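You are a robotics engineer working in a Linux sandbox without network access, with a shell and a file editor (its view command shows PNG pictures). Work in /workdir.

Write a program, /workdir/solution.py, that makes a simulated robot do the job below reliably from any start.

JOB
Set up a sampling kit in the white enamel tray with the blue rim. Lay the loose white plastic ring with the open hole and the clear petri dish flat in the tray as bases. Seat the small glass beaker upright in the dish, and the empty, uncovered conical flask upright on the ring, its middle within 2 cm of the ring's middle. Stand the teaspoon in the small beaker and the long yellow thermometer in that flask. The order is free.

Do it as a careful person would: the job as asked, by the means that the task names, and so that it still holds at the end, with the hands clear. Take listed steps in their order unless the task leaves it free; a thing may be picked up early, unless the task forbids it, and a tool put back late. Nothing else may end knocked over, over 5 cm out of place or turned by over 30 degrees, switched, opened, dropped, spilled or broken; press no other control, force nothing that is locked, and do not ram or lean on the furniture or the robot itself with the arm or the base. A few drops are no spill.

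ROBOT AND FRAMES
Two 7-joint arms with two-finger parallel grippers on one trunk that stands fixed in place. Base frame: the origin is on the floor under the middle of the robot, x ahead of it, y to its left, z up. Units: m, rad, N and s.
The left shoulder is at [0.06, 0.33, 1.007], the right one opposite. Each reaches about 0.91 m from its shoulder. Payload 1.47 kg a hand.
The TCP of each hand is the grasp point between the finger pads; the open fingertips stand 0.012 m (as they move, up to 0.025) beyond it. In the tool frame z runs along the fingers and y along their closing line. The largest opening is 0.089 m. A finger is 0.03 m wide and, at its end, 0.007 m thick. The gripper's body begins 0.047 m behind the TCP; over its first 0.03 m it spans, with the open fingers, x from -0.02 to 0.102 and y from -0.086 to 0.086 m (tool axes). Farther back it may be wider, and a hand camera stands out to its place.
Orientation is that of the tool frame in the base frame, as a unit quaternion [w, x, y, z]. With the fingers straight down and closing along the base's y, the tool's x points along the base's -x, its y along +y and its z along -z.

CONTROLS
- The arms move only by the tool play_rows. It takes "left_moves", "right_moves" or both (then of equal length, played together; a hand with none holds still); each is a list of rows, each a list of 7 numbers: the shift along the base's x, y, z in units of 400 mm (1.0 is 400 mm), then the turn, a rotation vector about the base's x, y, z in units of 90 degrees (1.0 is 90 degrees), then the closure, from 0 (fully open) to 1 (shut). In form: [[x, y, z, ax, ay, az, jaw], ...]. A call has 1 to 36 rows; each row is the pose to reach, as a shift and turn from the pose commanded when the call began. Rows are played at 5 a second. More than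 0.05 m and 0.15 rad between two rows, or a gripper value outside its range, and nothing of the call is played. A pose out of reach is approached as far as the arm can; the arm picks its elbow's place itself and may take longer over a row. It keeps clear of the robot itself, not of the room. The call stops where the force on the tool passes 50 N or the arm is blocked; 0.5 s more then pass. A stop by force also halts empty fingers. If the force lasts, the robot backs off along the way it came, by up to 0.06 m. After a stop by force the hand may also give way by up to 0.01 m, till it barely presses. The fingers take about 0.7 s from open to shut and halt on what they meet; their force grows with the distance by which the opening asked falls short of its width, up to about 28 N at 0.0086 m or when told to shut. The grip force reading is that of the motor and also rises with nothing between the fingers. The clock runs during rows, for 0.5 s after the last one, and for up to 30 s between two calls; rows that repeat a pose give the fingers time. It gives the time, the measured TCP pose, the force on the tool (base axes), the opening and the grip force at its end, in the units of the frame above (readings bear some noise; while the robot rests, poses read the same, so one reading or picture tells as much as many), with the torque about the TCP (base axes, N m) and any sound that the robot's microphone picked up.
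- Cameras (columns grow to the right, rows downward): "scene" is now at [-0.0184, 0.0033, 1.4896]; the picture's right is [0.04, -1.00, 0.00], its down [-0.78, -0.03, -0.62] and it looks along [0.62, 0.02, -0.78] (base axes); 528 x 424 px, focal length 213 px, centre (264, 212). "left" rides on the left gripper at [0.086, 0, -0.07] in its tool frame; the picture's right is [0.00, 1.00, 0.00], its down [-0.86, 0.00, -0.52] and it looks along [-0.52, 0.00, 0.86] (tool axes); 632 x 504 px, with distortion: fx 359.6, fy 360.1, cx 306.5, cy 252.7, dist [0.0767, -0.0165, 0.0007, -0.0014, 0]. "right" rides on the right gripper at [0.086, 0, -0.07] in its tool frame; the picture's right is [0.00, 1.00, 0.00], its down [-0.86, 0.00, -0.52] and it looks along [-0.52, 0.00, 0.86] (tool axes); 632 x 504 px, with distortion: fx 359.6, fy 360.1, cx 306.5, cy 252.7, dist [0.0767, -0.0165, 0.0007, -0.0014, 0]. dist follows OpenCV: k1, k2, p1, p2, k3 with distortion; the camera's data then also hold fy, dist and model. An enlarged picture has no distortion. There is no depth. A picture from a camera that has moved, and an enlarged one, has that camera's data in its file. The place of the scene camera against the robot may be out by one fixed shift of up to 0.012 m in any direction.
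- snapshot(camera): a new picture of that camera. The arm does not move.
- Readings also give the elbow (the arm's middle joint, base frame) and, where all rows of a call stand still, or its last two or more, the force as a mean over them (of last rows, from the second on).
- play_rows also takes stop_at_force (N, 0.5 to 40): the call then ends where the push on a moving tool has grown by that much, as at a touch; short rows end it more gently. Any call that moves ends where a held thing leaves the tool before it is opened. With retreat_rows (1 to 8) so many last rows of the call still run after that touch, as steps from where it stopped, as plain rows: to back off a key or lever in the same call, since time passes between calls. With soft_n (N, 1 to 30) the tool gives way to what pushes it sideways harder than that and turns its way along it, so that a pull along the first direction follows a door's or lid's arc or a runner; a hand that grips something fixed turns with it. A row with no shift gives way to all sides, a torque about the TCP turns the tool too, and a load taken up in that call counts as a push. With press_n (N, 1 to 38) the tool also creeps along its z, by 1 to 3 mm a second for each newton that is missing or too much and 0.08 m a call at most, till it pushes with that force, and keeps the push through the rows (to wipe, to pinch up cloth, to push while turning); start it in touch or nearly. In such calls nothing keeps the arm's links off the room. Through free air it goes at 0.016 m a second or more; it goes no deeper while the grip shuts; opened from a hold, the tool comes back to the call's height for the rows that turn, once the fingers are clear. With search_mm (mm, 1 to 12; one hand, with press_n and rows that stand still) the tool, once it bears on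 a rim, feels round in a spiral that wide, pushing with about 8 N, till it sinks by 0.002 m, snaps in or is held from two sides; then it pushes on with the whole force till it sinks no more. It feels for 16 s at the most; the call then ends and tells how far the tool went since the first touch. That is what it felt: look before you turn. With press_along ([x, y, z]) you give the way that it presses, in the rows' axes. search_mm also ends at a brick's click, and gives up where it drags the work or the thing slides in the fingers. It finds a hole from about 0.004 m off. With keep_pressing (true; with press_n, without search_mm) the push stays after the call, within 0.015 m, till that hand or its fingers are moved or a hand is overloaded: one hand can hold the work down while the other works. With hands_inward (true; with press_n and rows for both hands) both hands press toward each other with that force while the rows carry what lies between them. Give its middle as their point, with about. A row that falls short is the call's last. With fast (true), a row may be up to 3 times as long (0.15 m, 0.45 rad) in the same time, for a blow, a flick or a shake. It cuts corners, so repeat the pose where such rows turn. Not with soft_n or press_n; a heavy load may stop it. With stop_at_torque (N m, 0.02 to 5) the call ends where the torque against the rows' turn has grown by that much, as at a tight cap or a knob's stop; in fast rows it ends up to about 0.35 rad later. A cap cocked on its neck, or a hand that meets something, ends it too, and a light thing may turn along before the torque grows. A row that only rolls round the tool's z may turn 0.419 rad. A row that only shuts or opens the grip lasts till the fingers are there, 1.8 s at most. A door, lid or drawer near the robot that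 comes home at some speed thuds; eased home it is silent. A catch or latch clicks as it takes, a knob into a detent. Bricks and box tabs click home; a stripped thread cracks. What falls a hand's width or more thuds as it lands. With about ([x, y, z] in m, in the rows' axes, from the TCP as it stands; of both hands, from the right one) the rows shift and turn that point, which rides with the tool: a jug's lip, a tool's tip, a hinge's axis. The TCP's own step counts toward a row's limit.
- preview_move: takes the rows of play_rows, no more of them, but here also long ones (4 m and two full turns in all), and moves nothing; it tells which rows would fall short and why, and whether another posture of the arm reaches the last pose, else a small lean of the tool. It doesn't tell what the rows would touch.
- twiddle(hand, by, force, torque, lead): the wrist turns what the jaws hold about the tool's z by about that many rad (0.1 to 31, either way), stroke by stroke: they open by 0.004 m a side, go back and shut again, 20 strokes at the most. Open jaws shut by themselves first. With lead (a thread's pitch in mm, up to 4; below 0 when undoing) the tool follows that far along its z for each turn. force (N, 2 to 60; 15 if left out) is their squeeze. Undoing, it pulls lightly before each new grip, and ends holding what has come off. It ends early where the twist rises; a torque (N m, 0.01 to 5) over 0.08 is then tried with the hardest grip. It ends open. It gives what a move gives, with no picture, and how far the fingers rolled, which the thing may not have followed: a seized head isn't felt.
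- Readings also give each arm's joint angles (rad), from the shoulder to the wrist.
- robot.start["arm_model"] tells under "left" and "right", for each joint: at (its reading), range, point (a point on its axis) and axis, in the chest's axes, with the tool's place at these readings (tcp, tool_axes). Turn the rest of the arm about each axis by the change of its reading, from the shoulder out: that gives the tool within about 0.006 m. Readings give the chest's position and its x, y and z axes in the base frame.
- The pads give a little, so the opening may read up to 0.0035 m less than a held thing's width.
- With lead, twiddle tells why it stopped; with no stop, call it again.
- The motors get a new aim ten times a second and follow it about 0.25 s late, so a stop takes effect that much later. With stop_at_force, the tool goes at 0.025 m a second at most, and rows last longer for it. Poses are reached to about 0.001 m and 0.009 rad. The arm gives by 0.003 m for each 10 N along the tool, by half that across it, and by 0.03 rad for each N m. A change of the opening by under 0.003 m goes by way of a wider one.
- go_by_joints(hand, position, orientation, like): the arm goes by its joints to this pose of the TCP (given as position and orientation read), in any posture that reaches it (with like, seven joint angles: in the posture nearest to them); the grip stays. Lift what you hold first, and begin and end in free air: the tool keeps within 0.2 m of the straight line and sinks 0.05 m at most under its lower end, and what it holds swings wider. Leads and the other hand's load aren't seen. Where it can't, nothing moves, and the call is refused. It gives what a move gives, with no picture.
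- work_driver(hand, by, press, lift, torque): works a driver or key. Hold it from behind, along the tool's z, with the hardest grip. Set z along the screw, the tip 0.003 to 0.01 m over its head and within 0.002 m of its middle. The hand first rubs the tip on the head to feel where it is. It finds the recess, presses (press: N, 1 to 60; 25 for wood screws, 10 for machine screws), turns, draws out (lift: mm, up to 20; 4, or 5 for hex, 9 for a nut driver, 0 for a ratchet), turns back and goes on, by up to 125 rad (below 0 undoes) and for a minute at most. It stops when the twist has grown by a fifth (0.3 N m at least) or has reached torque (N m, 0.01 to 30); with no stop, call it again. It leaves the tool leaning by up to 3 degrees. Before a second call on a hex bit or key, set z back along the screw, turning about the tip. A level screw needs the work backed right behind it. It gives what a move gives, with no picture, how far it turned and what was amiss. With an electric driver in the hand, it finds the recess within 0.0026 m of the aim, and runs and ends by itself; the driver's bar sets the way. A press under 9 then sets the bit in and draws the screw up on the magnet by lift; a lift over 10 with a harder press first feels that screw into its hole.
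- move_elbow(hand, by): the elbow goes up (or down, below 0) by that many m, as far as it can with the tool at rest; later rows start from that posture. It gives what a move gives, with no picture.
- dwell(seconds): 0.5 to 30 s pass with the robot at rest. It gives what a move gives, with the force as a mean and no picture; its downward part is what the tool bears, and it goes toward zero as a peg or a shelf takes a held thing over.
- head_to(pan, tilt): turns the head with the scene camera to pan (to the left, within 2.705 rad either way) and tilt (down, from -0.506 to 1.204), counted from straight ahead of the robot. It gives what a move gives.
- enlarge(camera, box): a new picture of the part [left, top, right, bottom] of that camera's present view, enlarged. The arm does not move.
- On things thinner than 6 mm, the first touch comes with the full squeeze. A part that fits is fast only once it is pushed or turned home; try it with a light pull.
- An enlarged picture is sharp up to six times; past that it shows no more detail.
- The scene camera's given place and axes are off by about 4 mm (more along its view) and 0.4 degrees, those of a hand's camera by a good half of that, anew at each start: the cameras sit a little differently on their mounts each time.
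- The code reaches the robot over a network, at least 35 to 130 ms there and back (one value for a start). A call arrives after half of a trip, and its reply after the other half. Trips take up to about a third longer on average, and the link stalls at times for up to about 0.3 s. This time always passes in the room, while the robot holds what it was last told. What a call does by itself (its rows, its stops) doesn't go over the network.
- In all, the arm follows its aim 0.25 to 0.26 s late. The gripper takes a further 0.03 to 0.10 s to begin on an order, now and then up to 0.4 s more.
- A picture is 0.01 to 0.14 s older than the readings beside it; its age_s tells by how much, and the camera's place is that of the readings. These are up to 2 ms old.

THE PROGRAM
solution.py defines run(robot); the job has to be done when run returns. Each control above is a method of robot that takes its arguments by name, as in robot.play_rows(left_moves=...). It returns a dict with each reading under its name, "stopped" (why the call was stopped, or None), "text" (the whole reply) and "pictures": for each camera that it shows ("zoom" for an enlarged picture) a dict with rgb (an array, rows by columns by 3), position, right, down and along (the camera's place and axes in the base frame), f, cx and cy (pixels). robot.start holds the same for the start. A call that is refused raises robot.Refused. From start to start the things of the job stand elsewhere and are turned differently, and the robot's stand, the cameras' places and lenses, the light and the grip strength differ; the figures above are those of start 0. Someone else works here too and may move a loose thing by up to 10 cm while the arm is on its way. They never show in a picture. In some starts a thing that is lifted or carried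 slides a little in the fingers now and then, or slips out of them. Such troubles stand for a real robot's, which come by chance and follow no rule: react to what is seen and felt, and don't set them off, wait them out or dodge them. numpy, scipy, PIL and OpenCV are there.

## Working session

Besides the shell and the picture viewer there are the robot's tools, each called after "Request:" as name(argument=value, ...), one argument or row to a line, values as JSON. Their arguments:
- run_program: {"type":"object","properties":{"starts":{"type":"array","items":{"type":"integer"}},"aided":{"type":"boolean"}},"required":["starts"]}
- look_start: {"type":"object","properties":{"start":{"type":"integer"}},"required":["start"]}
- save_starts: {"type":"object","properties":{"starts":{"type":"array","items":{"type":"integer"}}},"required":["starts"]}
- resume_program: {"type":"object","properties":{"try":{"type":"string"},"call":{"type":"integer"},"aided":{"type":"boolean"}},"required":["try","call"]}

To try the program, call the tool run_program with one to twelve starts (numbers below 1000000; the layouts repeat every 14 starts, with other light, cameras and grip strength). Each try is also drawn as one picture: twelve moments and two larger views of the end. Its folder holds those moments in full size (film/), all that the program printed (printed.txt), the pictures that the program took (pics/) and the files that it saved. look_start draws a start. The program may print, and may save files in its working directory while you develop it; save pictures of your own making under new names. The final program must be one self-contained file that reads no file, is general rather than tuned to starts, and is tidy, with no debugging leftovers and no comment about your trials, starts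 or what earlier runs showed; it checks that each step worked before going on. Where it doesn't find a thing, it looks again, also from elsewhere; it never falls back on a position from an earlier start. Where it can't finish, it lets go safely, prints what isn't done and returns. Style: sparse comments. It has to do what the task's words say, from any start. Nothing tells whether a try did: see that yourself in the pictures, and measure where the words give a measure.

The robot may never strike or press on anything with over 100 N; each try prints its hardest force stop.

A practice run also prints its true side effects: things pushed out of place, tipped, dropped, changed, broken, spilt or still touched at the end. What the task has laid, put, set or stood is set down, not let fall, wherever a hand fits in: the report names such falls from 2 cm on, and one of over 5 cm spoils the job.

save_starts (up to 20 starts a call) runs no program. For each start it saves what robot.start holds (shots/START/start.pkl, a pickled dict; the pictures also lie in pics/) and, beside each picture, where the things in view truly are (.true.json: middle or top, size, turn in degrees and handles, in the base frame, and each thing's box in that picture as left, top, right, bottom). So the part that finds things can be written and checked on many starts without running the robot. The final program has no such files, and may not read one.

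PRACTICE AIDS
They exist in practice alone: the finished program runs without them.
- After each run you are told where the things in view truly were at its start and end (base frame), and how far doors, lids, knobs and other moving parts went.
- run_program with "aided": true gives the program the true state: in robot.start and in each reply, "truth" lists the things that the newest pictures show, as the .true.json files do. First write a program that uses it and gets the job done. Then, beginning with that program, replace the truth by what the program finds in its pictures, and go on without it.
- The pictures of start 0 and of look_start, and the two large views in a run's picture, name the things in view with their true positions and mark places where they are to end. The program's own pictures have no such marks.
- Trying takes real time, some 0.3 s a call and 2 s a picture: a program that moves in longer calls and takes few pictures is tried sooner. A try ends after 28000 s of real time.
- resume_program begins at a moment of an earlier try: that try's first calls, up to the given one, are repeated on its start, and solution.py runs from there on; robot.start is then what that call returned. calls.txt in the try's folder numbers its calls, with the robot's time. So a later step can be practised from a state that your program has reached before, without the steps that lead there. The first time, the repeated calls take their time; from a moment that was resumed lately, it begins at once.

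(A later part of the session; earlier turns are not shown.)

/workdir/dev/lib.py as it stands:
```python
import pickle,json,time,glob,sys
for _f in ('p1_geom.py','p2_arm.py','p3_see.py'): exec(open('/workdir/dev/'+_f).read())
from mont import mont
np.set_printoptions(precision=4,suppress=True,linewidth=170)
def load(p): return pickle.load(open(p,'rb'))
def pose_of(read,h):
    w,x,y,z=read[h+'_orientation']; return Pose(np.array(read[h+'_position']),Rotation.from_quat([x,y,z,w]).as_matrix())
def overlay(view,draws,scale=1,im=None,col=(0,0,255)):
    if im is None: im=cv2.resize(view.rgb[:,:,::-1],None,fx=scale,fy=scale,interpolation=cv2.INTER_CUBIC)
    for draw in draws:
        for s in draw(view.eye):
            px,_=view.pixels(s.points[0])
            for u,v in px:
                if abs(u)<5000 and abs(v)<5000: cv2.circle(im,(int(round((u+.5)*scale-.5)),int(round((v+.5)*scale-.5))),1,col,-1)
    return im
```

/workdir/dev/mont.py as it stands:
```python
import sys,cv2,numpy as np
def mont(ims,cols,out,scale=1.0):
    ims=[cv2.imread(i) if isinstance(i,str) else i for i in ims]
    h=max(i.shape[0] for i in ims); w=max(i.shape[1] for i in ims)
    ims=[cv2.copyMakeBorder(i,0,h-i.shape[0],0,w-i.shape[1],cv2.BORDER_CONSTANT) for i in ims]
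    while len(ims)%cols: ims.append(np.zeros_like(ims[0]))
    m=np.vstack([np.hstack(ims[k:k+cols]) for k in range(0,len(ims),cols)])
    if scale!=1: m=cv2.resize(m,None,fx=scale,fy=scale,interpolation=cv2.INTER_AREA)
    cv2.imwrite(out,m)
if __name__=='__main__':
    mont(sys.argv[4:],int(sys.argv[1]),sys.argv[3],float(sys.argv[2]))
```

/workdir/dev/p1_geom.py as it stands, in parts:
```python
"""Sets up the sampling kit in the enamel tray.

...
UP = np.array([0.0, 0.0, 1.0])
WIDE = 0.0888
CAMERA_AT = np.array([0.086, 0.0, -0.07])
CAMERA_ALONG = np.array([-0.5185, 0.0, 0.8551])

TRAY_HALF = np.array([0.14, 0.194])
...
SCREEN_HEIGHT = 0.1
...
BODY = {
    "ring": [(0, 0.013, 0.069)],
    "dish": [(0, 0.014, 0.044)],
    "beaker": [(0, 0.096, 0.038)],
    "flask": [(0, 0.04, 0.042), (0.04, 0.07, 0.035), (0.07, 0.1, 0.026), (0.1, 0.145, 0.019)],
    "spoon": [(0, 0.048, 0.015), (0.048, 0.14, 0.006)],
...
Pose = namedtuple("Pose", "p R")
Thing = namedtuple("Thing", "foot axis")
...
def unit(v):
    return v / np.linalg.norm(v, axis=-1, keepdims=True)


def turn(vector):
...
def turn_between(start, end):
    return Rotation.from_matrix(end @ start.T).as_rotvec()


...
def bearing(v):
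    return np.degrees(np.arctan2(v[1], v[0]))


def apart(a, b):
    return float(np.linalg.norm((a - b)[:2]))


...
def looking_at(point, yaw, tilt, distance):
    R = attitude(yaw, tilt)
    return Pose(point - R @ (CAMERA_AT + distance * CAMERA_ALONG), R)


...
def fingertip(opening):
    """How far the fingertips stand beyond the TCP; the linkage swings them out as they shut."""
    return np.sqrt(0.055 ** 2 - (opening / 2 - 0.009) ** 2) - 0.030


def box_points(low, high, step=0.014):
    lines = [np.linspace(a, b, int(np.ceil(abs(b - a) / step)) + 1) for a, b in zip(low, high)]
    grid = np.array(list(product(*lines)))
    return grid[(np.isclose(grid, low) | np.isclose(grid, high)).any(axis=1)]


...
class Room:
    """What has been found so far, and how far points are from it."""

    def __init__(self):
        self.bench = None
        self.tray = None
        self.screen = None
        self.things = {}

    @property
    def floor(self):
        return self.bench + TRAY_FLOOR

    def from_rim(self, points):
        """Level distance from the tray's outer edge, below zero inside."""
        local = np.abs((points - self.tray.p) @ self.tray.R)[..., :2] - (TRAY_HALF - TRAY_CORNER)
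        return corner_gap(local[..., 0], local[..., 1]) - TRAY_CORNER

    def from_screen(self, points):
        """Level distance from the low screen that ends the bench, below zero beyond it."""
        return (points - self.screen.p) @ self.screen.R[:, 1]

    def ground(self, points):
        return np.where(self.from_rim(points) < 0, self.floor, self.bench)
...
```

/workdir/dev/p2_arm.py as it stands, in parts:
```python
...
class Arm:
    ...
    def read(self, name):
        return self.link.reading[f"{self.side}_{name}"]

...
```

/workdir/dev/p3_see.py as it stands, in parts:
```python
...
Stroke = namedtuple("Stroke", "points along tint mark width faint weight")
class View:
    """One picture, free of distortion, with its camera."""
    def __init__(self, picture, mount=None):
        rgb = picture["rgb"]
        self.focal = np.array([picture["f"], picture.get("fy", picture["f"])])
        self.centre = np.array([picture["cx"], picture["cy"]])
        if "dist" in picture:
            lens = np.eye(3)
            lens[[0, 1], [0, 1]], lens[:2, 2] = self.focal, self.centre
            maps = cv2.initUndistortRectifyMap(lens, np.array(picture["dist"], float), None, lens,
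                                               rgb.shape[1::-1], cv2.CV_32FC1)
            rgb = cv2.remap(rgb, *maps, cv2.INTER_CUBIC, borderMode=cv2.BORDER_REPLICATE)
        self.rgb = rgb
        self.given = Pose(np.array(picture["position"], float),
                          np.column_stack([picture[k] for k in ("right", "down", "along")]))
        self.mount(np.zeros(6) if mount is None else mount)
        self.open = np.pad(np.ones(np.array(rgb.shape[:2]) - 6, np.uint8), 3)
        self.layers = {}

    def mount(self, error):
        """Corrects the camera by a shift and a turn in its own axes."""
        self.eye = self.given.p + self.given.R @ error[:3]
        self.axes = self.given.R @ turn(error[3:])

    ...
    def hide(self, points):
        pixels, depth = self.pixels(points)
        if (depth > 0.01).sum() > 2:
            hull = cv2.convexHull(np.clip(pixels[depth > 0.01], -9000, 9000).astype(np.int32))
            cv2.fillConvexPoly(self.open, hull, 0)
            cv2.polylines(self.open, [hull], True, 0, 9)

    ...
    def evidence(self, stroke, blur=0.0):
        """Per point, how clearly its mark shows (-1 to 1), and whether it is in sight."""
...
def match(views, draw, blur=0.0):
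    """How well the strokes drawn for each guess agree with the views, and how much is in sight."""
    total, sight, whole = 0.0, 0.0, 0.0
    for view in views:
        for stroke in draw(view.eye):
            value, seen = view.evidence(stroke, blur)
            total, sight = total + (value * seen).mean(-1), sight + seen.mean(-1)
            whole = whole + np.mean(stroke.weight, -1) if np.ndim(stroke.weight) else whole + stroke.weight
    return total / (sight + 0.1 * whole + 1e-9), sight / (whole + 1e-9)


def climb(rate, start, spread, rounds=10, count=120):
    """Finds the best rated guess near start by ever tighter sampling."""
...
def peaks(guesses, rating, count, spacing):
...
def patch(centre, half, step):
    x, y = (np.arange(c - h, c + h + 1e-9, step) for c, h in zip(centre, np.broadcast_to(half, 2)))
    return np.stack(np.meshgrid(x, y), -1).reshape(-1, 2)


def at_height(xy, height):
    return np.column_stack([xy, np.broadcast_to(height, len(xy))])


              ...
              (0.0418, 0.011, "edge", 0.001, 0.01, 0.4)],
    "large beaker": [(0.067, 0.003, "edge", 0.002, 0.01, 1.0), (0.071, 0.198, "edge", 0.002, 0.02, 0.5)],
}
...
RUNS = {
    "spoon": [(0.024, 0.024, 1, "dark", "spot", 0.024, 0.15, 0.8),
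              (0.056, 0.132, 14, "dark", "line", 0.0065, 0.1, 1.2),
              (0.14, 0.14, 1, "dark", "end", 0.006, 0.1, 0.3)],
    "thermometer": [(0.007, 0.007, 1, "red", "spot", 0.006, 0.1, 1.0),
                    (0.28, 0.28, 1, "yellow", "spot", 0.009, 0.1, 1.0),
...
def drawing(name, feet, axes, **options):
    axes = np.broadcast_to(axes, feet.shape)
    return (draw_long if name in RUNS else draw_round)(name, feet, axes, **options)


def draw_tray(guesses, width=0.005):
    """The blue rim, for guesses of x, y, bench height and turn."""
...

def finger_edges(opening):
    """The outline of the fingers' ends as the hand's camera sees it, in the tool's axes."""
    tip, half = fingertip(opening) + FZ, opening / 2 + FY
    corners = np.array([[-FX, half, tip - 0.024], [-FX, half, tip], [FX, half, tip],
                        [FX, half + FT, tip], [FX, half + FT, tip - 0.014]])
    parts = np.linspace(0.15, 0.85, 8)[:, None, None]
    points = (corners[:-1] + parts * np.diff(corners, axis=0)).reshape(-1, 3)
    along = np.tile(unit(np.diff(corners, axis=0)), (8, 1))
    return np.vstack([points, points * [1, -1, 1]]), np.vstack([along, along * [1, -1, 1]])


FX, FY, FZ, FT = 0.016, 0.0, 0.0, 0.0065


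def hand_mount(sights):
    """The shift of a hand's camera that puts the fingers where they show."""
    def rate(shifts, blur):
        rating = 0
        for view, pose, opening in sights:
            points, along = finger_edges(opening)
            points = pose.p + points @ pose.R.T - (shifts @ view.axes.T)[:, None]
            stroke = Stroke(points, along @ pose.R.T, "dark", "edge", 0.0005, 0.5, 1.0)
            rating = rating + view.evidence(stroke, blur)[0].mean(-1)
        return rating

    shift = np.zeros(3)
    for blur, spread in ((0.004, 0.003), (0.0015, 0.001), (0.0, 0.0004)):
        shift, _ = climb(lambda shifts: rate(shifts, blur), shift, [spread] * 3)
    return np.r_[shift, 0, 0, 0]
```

View /workdir/pics/m.png

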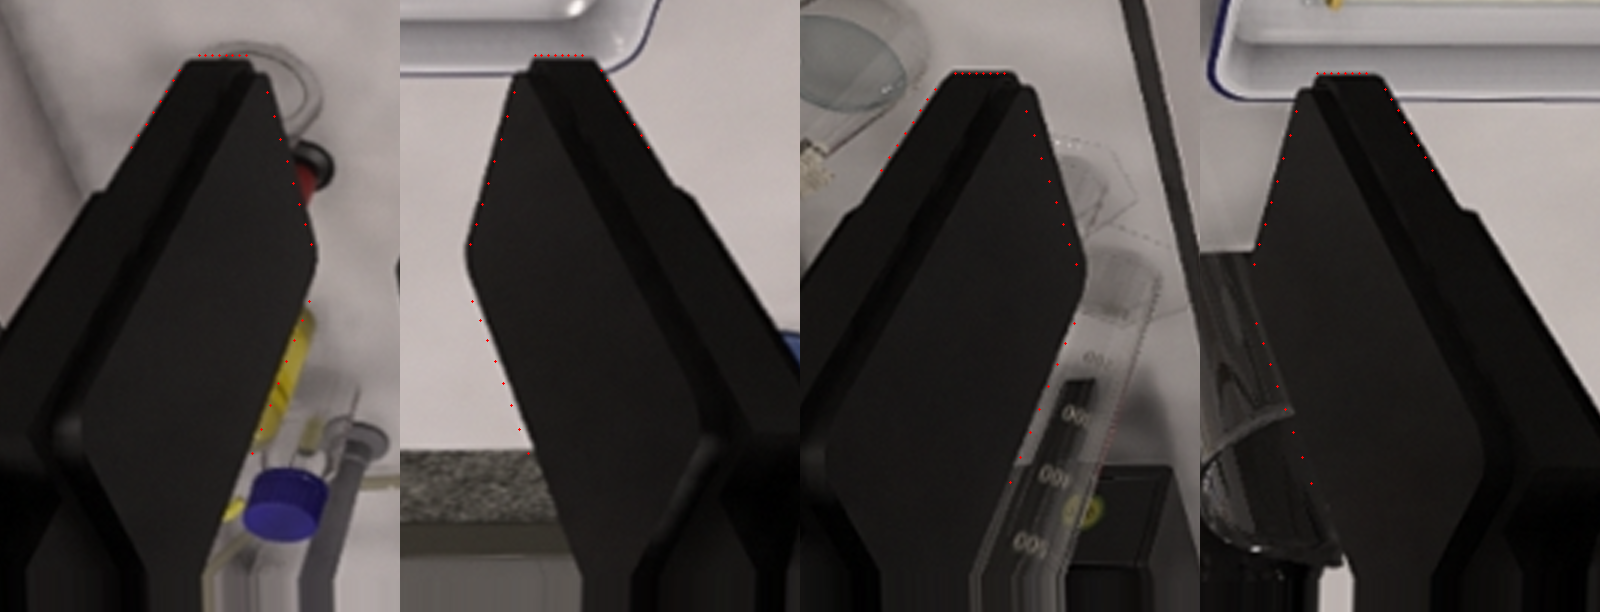

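```bash
cd /workdir/dev; python3 - <<'EOF'
s=open('p3_see.py').read()
a=s.index('def finger_edges'); b=s.index('def hand_mount')
s=s[:a]+'''def finger_edges(opening):
    """The outline of the fingers' ends as the hand's camera sees it, in the tool's axes."""
    edges = FINGER() + [0, opening / 2, fingertip(opening)]
    runs = edges[:, 1] - edges[:, 0]
    points = (edges[:, 0] + np.linspace(0, 1, 8)[:, None, None] * runs).reshape(-1, 3)
    along = np.tile(unit(runs), (8, 1))
    return np.vstack([points, points * [1, -1, 1]]), np.vstack([along, along * [1, -1, 1]])


FP = np.array([0.0145, 0.016, 0.0065, -0.001, 0.0])
def FINGER():
    a, b, t, z, z2 = FP
    return np.array([[[-a, 0, -0.022], [-a, 0, -0.004]], [[-0.011, 0, z], [0.011, 0, z]],
                     [[b, 0.0028, z2], [b, 0.0055, z2]], [[b, t, -0.002], [b, t, -0.016]]])


'''+s[b:]
s=s.replace('''        if "dist" in picture:
''','''        self.open = np.pad(np.ones(np.array(rgb.shape[:2]) - 6, np.uint8), 3)
        if "dist" in picture:
''').replace('''borderMode=cv2.BORDER_REPLICATE)
''','''borderMode=cv2.BORDER_REPLICATE)
            self.open &= cv2.remap(self.open, *maps, cv2.INTER_NEAREST)
''').replace('''        self.open = np.pad(np.ones(np.array(rgb.shape[:2]) - 6, np.uint8), 3)
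        self.layers''','''        self.layers''')
open('p3_see.py','w').write(s)
EOF
cat > t4.py <<'EOF'
exec(open('lib.py').read())
groups=[]
for run in sorted(glob.glob('/workdir/runs/005_*'))+sorted(glob.glob('/workdir/runs/004_*')):
    for h in('left','right'):
        g=[]
        for n in '12':
            d=load(f'{run}/{h[0]}{n}.pkl'); g.append((View(d['pic']),pose_of(d['read'],h),d['read'][h+'_opening']))
        groups.append(g)
for s in range(14):
    if s in (0,3): continue
    d=load(f'/workdir/shots/{s}/start.pkl')
    for h in('left','right'): groups.append([(View(d['pictures'][h]),pose_of(d,h),d[h+'_opening'])])
def score(g,m):
    t=0
    for view,pose,o in g:
        p,a=finger_edges(o); p=pose.p+p@pose.R.T-view.axes@m[:3]
        t+=view.evidence(Stroke(p[None],a@pose.R.T,'dark','edge',0.0005,0.5,1.0))[0].mean()
    return t/len(g)
for it in range(5):
    M=np.array([hand_mount(g) for g in groups])
    print(FP*1000,(M[:,:3]*1000).mean(0),(M[:,:3]*1000).std(0),np.mean([score(g,m) for g,m in zip(groups,M)]))
    def f(x):
        FP[:]=x[:5]/1000; return -np.mean([score(g,m+np.r_[0,x[5:]/1000,0,0,0]) for g,m in zip(groups[::2],M[::2])])
    r=minimize(f,np.r_[FP*1000,0,0],method='Powell',options=dict(maxfev=300,xtol=0.02),bounds=[(x-1.5,x+1.5) for x in np.r_[FP*1000,0,0]]); FP[:]=r.x[:5]/1000
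ims=[]
for g,m in list(zip(groups,M))[:2]:
    v,pose,o=g[1]; v.mount(m); p,a=finger_edges(o)
    im=overlay(v,[lambda e:[Stroke((pose.p+p@pose.R.T)[None],*[0]*6)]],3)
    ims+= [im[900:1412,200:600],im[900:1412,1250:1650]]
mont(ims[:4],4,'/workdir/pics/m.png')
EOF
time python3 t4.py
```

```text
[14.5 16.   6.5 -1.   0. ] [ 0.3104 -0.9133  2.3974] [1.5037 2.0247 2.7938] 0.2722165095039789
[14.3669 15.9859  6.7471  0.4829 -0.4545] [ 0.3084 -0.9388  2.4378] [1.4843 1.9597 2.7419] 0.34975220136359136
[14.3174 15.9781  6.7717  0.6028 -0.4867] [ 0.3194 -0.9266  2.5162] [1.4703 1.9681 2.7286] 0.35100043383412055
[14.3002 15.9757  6.7813  0.6526 -0.4857] [ 0.3212 -0.9328  2.5233] [1.4704 1.971  2.7299] 0.35111138368949324
[14.2969 15.976   6.7794  0.6496 -0.4856] [ 0.3218 -0.9334  2.5243] [1.4689 1.9724 2.7318] 0.3511071798915258
real	1m10.207s
user	1m5.451s
sys	0m4.012s
```

View /workdir/pics/m.png

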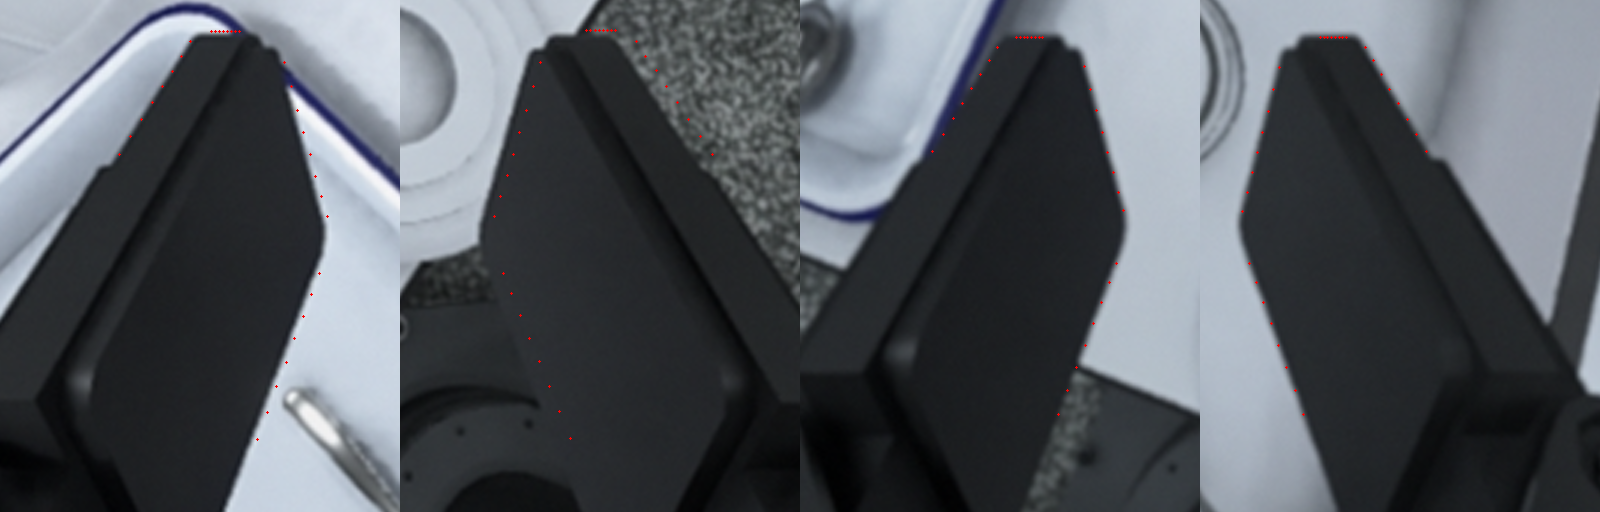

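```bash
cd /workdir/dev; cat > t5.py <<'EOF'
exec(open('lib.py').read())
for run,names in [('004_start0','l1 l2 bk1 bk2 dish1 sp1 sp2 th1'),('005_start15','l1 l2'),('005_start16','l1 l2')]:
    for n in names.split():
        d=load(f'/workdir/runs/{run}/{n}.pkl'); v=View(d['pic']); pose=pose_of(d['read'],'left')
        m=hand_mount([(v,pose,d['read']['left_opening'])])
        print(run,n,(pose.R.T@(v.eye-pose.p))*1000,turn_between(np.eye(3),pose.R.T@v.axes),d['read']['left_opening'],m[:3]*1000,d['pic']['age_s'])
EOF
sed -i 's/^FP = .*/FP = np.array([0.0143, 0.016, 0.0068, 0.00065, -0.0005])/' p3_see.py; python3 t5.py
```

```text
004_start0 l1 [ 85.4953   1.4009 -70.1806] [-0.4265 -0.4228  1.5306] 0.0888 [-1.0466 -1.9367  1.6665] 0.039
004_start0 l2 [ 85.9885   0.3587 -69.9684] [-0.4228 -0.4263  1.528 ] 0.0888 [ 0.3122 -1.3741  1.7282] 0.024
004_start0 bk1 [ 86.0543   0.6807 -69.6742] [-0.425  -0.4279  1.5293] 0.0888 [ 0.0556 -1.3498  1.4836] 0.046
004_start0 bk2 [ 85.7568  -0.117  -69.9941] [-0.4236 -0.426   1.5294] 0.0888 [ 0.8426 -1.6011  1.1987] 0.018
004_start0 dish1 [ 86.2825   0.6648 -69.8859] [-0.4248 -0.426   1.5278] 0.0888 [-0.1707 -1.1717  1.7746] 0.042
004_start0 sp1 [ 85.6621   1.1094 -70.7459] [-0.4224 -0.4256  1.5275] 0.0888 [-0.5087 -1.9997  2.2552] 0.04
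004_start0 sp2 [ 86.3105   0.3841 -69.4988] [-0.4248 -0.4279  1.5291] 0.0888 [ 0.4339 -1.0663  1.2793] 0.039
004_start0 th1 [ 85.5136   0.9047 -70.7326] [-0.4234 -0.4249  1.5284] 0.0888 [-0.3662 -2.1005  1.9942] 0.022
005_start15 l1 [ 86.2909   0.1305 -69.8521] [-0.4246 -0.4238  1.5309] 0.0886 [-0.7518  1.4464  2.8966] 0.026
005_start15 l2 [ 85.5768  -1.3209 -69.4622] [-0.4279 -0.4261  1.5279] 0.0886 [0.5636 0.4788 2.4333] 0.026
005_start16 l1 [ 87.3281  -0.113  -69.9513] [-0.4247 -0.4237  1.5272] 0.0889 [-2.1482  3.646   6.1969] 0.112
005_start16 l2 [ 86.5291  -1.1395 -69.2377] [-0.4281 -0.4269  1.5257] 0.0889 [-1.1918  2.7511  5.5148] 0.128
```

```bash
cd /workdir/dev; python3 - <<'EOF'
s=open('p1_geom.py').read()
s=s.replace('''CAMERA_ALONG = np.array([-0.5185, 0.0, 0.8551])
''','''CAMERA_AXES = np.array([[0, 1, 0], [-0.8551, 0, -0.5185], [-0.5185, 0, 0.8551]]).T
''').replace('distance * CAMERA_ALONG','distance * CAMERA_AXES[:, 2]')
open('p1_geom.py','w').write(s)
s=open('p3_see.py').read()
s=s.replace('''    def mount(self, error):''','''    @property
    def tool(self):
        """The pose of the hand that carries the camera."""
        R = self.given.R @ CAMERA_AXES.T
        return Pose(self.given.p - R @ CAMERA_AT, R)

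    def mount(self, error):''')
s=s.replace('''        for view, pose, opening in sights:
            points, along = finger_edges(opening)
''','''        for view in views:
            pose = view.tool
''').replace('def hand_mount(sights):\n    """The shift of a hand\'s camera that puts the fingers where they show."""\n','def hand_mount(views, opening):\n    """The shift of a hand\'s camera that puts the fingers where they show."""\n    edges, along = finger_edges(opening)\n\n').replace('points = pose.p + points @ pose.R.T - (shifts','points = pose.p + edges @ pose.R.T - (shifts')
open('p3_see.py','w').write(s)
EOF
cat > t4.py <<'EOF'
exec(open('lib.py').read())
groups=[]
for run in sorted(glob.glob('/workdir/runs/005_*'))+sorted(glob.glob('/workdir/runs/004_*')):
    for h in('left','right'):
        ds=[load(f'{run}/{h[0]}{n}.pkl') for n in '12']
        groups.append(([View(d['pic']) for d in ds],ds[0]['read'][h+'_opening']))
for s in range(14):
    if s in (0,3): continue
    d=load(f'/workdir/shots/{s}/start.pkl')
    for h in('left','right'): groups.append(([View(d['pictures'][h])],d[h+'_opening']))
def score(g,m):
    t=0
    for view in g[0]:
        pose=view.tool
        p,a=finger_edges(g[1]); p=pose.p+p@pose.R.T-view.axes@m[:3]
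        t+=view.evidence(Stroke(p[None],a@pose.R.T,'dark','edge',0.0005,0.5,1.0))[0].mean()
    return t/len(g[0])
for it in range(3):
    M=np.array([hand_mount(*g) for g in groups])
    print(FP*1000,(M[:,:3]*1000).mean(0),(M[:,:3]*1000).std(0),np.mean([score(g,m) for g,m in zip(groups,M)]))
    def f(x):
        FP[:]=x[:5]/1000; return -np.mean([score(g,m+np.r_[0,x[5:]/1000,0,0,0]) for g,m in zip(groups[::2],M[::2])])
    r=minimize(f,np.r_[FP*1000,0,0],method='Powell',options=dict(maxfev=300,xtol=0.02),bounds=[(x-1.5,x+1.5) for x in np.r_[FP*1000,0,0]]); FP[:]=r.x[:5]/1000
print('tool-frame mean shift',CAMERA_AXES@M[:,:3].mean(0)*1000)
print(np.array([(hand_mount(g[0][:1],g[1])-hand_mount(g[0][1:],g[1]))[:3]*1000 for g in groups[:18]]).T.round(2))
print([g[1] for g in groups])
EOF
time python3 t4.py
```

```text
[14.3  16.    6.8   0.65 -0.5 ] [ 0.1188 -0.5791  1.9322] [1.461  1.5728 2.7375] 0.37279996136493826
[14.2266 15.9992  6.7925  0.6637 -0.4982] [ 0.1162 -0.5819  1.9277] [1.4605 1.5718 2.7332] 0.37291847003622725
[14.2221 15.9982  6.7924  0.6663 -0.4964] [ 0.117  -0.582   1.9307] [1.4617 1.5711 2.7327] 0.3729178358136557
tool-frame mean shift [-0.5034  0.117   1.9527]
[[-0.09 -0.03  0.04 -0.04 -0.01  0.01 -0.1  -0.04  0.02  0.03 -0.03 -0.03 -0.09 -0.04 -0.05  0.   -0.05 -0.04]
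 [ 0.26 -0.06  0.12 -0.01 -0.01  0.02  0.    0.01  0.22  0.23 -0.01  0.01  0.06  0.01 -0.01 -0.02  0.02  0.03]
 [-0.17 -0.08 -0.23 -0.09 -0.09  0.09  0.12  0.1  -0.07 -0.17 -0.06  0.05  0.26  0.12 -0.04 -0.09  0.11  0.15]]
[0.0886, 0.0891, 0.0889, 0.089, 0.0887, 0.089, 0.0887, 0.0887, 0.0887, 0.0889, 0.0887, 0.0886, 0.0886, 0.089, 0.0888, 0.0886, 0.0887, 0.0888, 0.0888, 0.0889, 0.089, 0.0888, 0.0888, 0.0888, 0.0889, 0.0887, 0.0888, 0.0888, 0.0887, 0.0887, 0.0888, 0.089, 0.0889, 0.0889, 0.0889, 0.0889, 0.0887, 0.0889, 0.089, 0.0888, 0.0887, 0.0885]
real	0m47.488s
user	0m44.274s
sys	0m3.356s
```

```bash
cd /workdir/dev; python3 - <<'EOF'
s=open('p3_see.py').read()
a=s.index('def finger_edges'); b=s.index('def hand_mount')
s=s[:a]+'''def finger_edges(opening):
    """The outline of the fingers' ends as the hand's camera sees it, in the tool's axes."""
    edges = np.array([[[-14.2, 0, -22], [-14.2, 0, -4]], [[-11, 0, 0.7], [11, 0, 0.7]],
                      [[16, 2.8, -0.5], [16, 5.5, -0.5]], [[16, 6.8, -2], [16, 6.8, -16]]]) / 1000
    edges = edges + [GX, opening / 2, fingertip(opening) + GZ]
    runs = edges[:, 1] - edges[:, 0]
    points = (edges[:, 0] + np.linspace(0, 1, 8)[:, None, None] * runs).reshape(-1, 3)
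    along = np.tile(unit(runs), (8, 1))
    return np.vstack([points, points * [1, -1, 1]]), np.vstack([along, along * [1, -1, 1]])


GX, GZ = 0.0005, -0.002


'''+s[b:]
s+='''

def hide_hand(view, pose, opening):
    tip, half = fingertip(opening), opening / 2
    for side in (1, -1):
        for low, high in (((-0.015, half, tip - 0.04), (0.016, half + 0.007, tip - 0.001)),
                          ((-0.016, half, tip - 0.06), (0.016, half + 0.012, tip - 0.02))):
            view.hide(pose.p + box_points(low, high, 1) * [1, side, 1] @ pose.R.T)


def find_tray(views, bench):
    places = patch((0.55, 0.15), (0.2, 0.4), 0.02)
    guesses = np.vstack([np.column_stack([at_height(places, bench), np.full(len(places), angle)])
                         for angle in np.radians(np.arange(-90, 90, 10))])
    rating = match(views[:1], draw_tray(guesses), 0.035)[0]
    fits = []
    for guess in peaks(guesses, rating, 3, 0.04):
        for blur, spread in ((0.025, 0.015), (0.012, 0.005), (0.0, 0.002)):
            guess, score = climb(lambda g: match(views, draw_tray(g), blur)[0], guess,
                                 spread * np.array([1, 1, 1, 5]), 7)
        fits.append((score, guess))
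    score, guess = max(fits, key=lambda fit: fit[0])
    return Pose(guess[:3], turn(guess[3] * UP)), score


def find_screen(views, tray):
    """The dark top edge of the low screen to the right of the work place."""
    def draw(guesses):
        along = np.column_stack([np.cos(guesses[:, 1]), np.sin(guesses[:, 1]), 0 * guesses[:, 1]])
        middle = [tray.p[0] + 0.08, 0, tray.p[2] + SCREEN_HEIGHT] + guesses[:, :1] * [0, 1, 0]
        points = middle[:, None] + np.linspace(-0.14, 0.16, 30)[:, None] * along[:, None]
        return lambda eye: [Stroke(points, along[:, None], "dark", "line", 0.012, 0.2, 1.0)]

    guesses = patch((tray.p[1] - 0.55, 0), (0.3, 0.4), 0.004)
    guess = guesses[np.argmax(match(views, draw(guesses))[0])]
    guess, score = climb(lambda g: match(views, draw(g))[0], guess, (0.002, 0.005), 5)
    return Pose(np.array([tray.p[0] + 0.08, guess[0] + 0.006, tray.p[2]]), turn(guess[1] * UP)), score


def find_standing(name, views, places, height, count=4):
    """The best fits of an upright thing among the places, the best first."""
    def rate(xy, blur=0.0, **options):
        feet = at_height(xy, 0.0)
        feet[:, 2] = height(feet)
        return match(views, drawing(name, feet, UP, **options), blur)[0]

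    if len(places) > 3000:
        rating = rate(places, 0.003, **({} if name in RUNS else {"count": 12}))
        places = places[np.argsort(-rating)[:1500]]
    fits = []
    for guess in peaks(places, rate(places, 0.002), count, 0.012):
        guess, score = climb(rate, guess, (0.0015, 0.0015), 5, 40)
        foot = np.r_[guess, 0.0]
        foot[2] = height(foot)
        fits.append((score, Thing(foot, UP)))
    return sorted(fits, key=lambda fit: -fit[0])


# How high the two ends of a long thing are when it lies, and which of its runs is its clearest spot.
LYING = {"spoon": (0.008, 0.004, 0), "thermometer": (0.004, 0.0055, 1)}


def find_lying(name, views, places, height):
    """The best fit of the spoon or the thermometer lying down, its clearest spot among the places."""
    tip_up, end_up, run = LYING[name]
    length, anchor = BODY[name][-1][1], RUNS[name][run][0]

    def lay(guesses):
        axes = np.column_stack([np.cos(guesses[:, 2]), np.sin(guesses[:, 2]), 0 * guesses[:, 2]])
        feet = at_height(guesses[:, :2], 0.0) - anchor * axes
        feet[:, 2] = height(feet + length / 2 * axes) + tip_up
        return feet, unit(axes + UP * (end_up - tip_up) / length)

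    def rate(guesses, blur=0.0, **options):
        return match(views, drawing(name, *lay(guesses), **options), blur)[0]

    spots = np.column_stack([places, np.zeros(len(places))])
    fits = []
    for spot in peaks(spots, rate(spots, runs=slice(run, run + 1)), 8, 0.015):
        guesses = spot + np.radians(np.arange(0, 360, 0.7))[:, None] * [0, 0, 1]
        guess = guesses[np.argmax(rate(guesses, 0.008))]
        guess, score = climb(rate, guess, (0.002, 0.002, 0.004 / length), 8, 80)
        fits.append((score, Thing(*(part[0] for part in lay(guess[None])))))
    return sorted(fits, key=lambda fit: -fit[0])
'''
open('p3_see.py','w').write(s)
EOF
cat >> lib.py <<'EOF'
NAMES={'ring':'bath ring','dish':'petri dish','beaker':'small beaker','flask':'conical flask','spoon':'teaspoon','thermometer':'lab thermometer','large beaker':'large beaker','eyewash':'eyewash dust cap'}
EOF
cat > t6.py <<'EOF'
exec(open('lib.py').read())
for run in sorted(glob.glob('/workdir/runs/005_*'))+sorted(glob.glob('/workdir/runs/004_*')):
    V={};t0=time.time()
    for h in('left','right'):
        ds=[load(f'{run}/{h[0]}{n}.pkl') for n in '12']; vs=[View(d['pic']) for d in ds]
        m=hand_mount(vs,WIDE)
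        for n,v in zip('12',vs): v.mount(m); hide_hand(v,v.tool,WIDE); V[h[0]+n]=v
    T=load(f'{run}/r2.pkl')['truth']; tr=T['enamel tray']; tr=np.array((tr.get('centre') or tr['top'])[:2])
    vs=list(V.values())
    tray,sc=find_tray(vs,0.85)
    room=Room(); room.tray=tray; room.bench=0.85
    room.screen,s2=find_screen(vs,tray)
    print(run[-11:],'tray',((tray.p-np.r_[tr,0.85])*1000).round(1),round(bearing(tray.R[:,0]),1),round(sc,2),'screen',room.screen.p[1].round(4),round(bearing(room.screen.R[:,0]),1),round(s2,2))
    places=patch((0.58,0.12),(0.28,0.48),0.003); places=places[room.from_screen(at_height(places,0))>0.03]
    out=''
    for name in ('ring','dish','flask','beaker','large beaker','eyewash','spoon','thermometer'):
        t=time.time()
        if name in LYING:
            fits=find_lying(name,vs,places,room.ground); c=fits[0][1].foot+fits[0][1].axis*BODY[name][-1][1]/2
        else:
            fits=find_standing(name,vs,places,room.ground); c=fits[0][1].foot
        e=((c[:2]-T[NAMES[name]]['centre'][:2])*1000).round(1) if NAMES[name] in T else c[:2].round(3)
        nxt=[f for f in fits[1:] if apart(f[1].foot,fits[0][1].foot)>0.02]
        out+=f' | {name[:5]} {e} {fits[0][0]:.2f}/{nxt[0][0] if nxt else 0:.2f}'
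    print('   ',out,f'{time.time()-t0:.0f}s')
EOF
time python3 t6.py
```

```text
005_start15 tray [-5.7 -4.   3.1] -0.2 0.25 screen -0.3049 -0.3 0.54
     | ring [0.2 2.5] 0.61/0.00 | dish [0. 2.] 0.42/0.09 | flask [-0.3  2.5] 0.34/0.18 | beake [0.9 1.5] 0.35/0.27 | large [0.796 0.162] 0.55/0.48 | eyewa [-3.7  4. ] 0.40/0.30 | spoon [0.4 1.1] 0.40/0.39 | therm [0.6 2.8] 0.52/0.21 36s
005_start16 tray [ 5.2 -5.4  4.9] 0.1 0.25 screen -0.305 0.0 0.56
     | ring [ 0.7 -0.5] 0.62/0.39 | dish [ 0.7 -0.1] 0.28/0.02 | flask [-0.4  1.4] 0.35/0.18 | beake [1.  0.9] 0.43/0.33 | large [-2.4 -0.7] 0.55/0.50 | eyewa [-2.7  3. ] 0.39/0.00 | spoon [450.8 179.2] 0.52/0.35 | therm [0.4 0.4] 0.52/0.19 34s
005_start18 tray [ 6.7 -3.8 -2.1] 0.1 0.2 screen -0.3088 -0.4 0.51
     | ring [0.1 1.7] 0.60/0.00 | dish [-1.   0.3] 0.20/0.04 | flask [-1.7  1.3] 0.22/0.18 | beake [-0.6  0.4] 0.31/0.28 | large [-1.9  2.7] 0.48/0.48 | eyewa [0.2 2.4] 0.37/0.00 | spoon [480.7 213.9] 0.56/0.34 | therm [0.7 3.4] 0.52/0.23 31s
005_start19 tray [-4.9 -4.9  4.1] -0.2 0.22 screen -0.2569 -0.0 0.55
     | ring [0.7 0.5] 0.62/0.00 | dish [0.4 0.3] 0.43/0.04 | flask [-0.5  0.5] 0.27/0.16 | beake [0.  0.5] 0.43/0.26 | large [-1.9 -2.7] 0.51/0.49 | eyewa [-0.3  0.4] 0.42/0.28 | spoon [ 8.2 -0.4] 0.33/0.31 | therm [1.3 0.9] 0.56/0.25 32s
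005_start21 tray [ 4.  -6.7  4.4] 0.1 0.27 screen -0.3063 0.1 0.57
     | ring [-1.2 -1.5] 0.63/0.00 | dish [-0.8 -0.6] 0.22/0.03 | flask [-1.5 -0.1] 0.30/0.16 | beake [-1.   0.1] 0.42/0.28 | large [-4.7 -2.1] 0.55/0.48 | eyewa [-5.  2.] 0.39/0.29 | spoon [ 1.4 -1. ] 0.42/0.33 | therm [-1.2 -1.2] 0.55/0.21 35s
005_start22 tray [ 6.1 -4.7  1.1] 0.1 0.27 screen -0.2087 -0.2 0.55
     | ring [-0.5  1.6] 0.62/0.37 | dish [-0.9  1.3] 0.39/0.05 | flask [-1.7  0.4] 0.27/0.15 | beake [-0.5 -0.4] 0.41/0.30 | large [-3.  -2.2] 0.54/0.47 | eyewa [-1.6  1.4] 0.43/0.00 | spoon [479.1 219.5] 0.45/0.39 | therm [-0.   2.4] 0.60/0.24 30s
005_start27 tray [ 5.7 -7.   2.9] 0.0 0.34 screen -0.2587 -0.0 0.58
     | ring [ 0.6 -1.6] 0.64/0.00 | dish [ 0.3 -1.7] 0.41/0.04 | flask [ 0.4 -0.9] 0.31/0.19 | beake [ 0.8 -2.1] 0.40/0.28 | large [-5.7 -3.8] 0.57/0.48 | eyewa [-0.2 -0. ] 0.40/0.32 | spoon [ 0.6 -1.2] 0.43/0.31 | therm [ 0.4 -1.3] 0.56/0.28 32s
/004_start0 tray [ 6.2 -5.1  4.2] -0.0 0.31 screen -0.3049 -0.6 0.54
     | ring [0.3 0.6] 0.65/0.38 | dish [0.4 0.3] 0.50/0.03 | flask [-0.6  0.9] 0.31/0.17 | beake [0.8 1.1] 0.49/0.27 | large [-2.4 -3.2] 0.45/0.44 | eyewa [1.5 0.7] 0.43/0.00 | spoon [ 386.2 -168. ] 0.49/0.38 | therm [1. 1.] 0.57/0.27 32s
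/004_start3 tray [ 6.1 -6.5  5.3] -0.1 0.28 screen -0.3043 -0.2 0.57
     | ring [1.2 1.3] 0.63/0.00 | dish [0.6 0.7] 0.27/0.05 | flask [1.5 0.9] 0.30/0.18 | beake [1.1 0.7] 0.47/0.23 | large [0.796 0.146] 0.51/0.45 | eyewa [0.5 1.3] 0.47/0.41 | spoon [ 2.4 -4.5] 0.42/0.40 | therm [1.8 0.3] 0.52/0.24 33s
real	4m56.223s
user	4m56.015s
sys	0m7.425s
```

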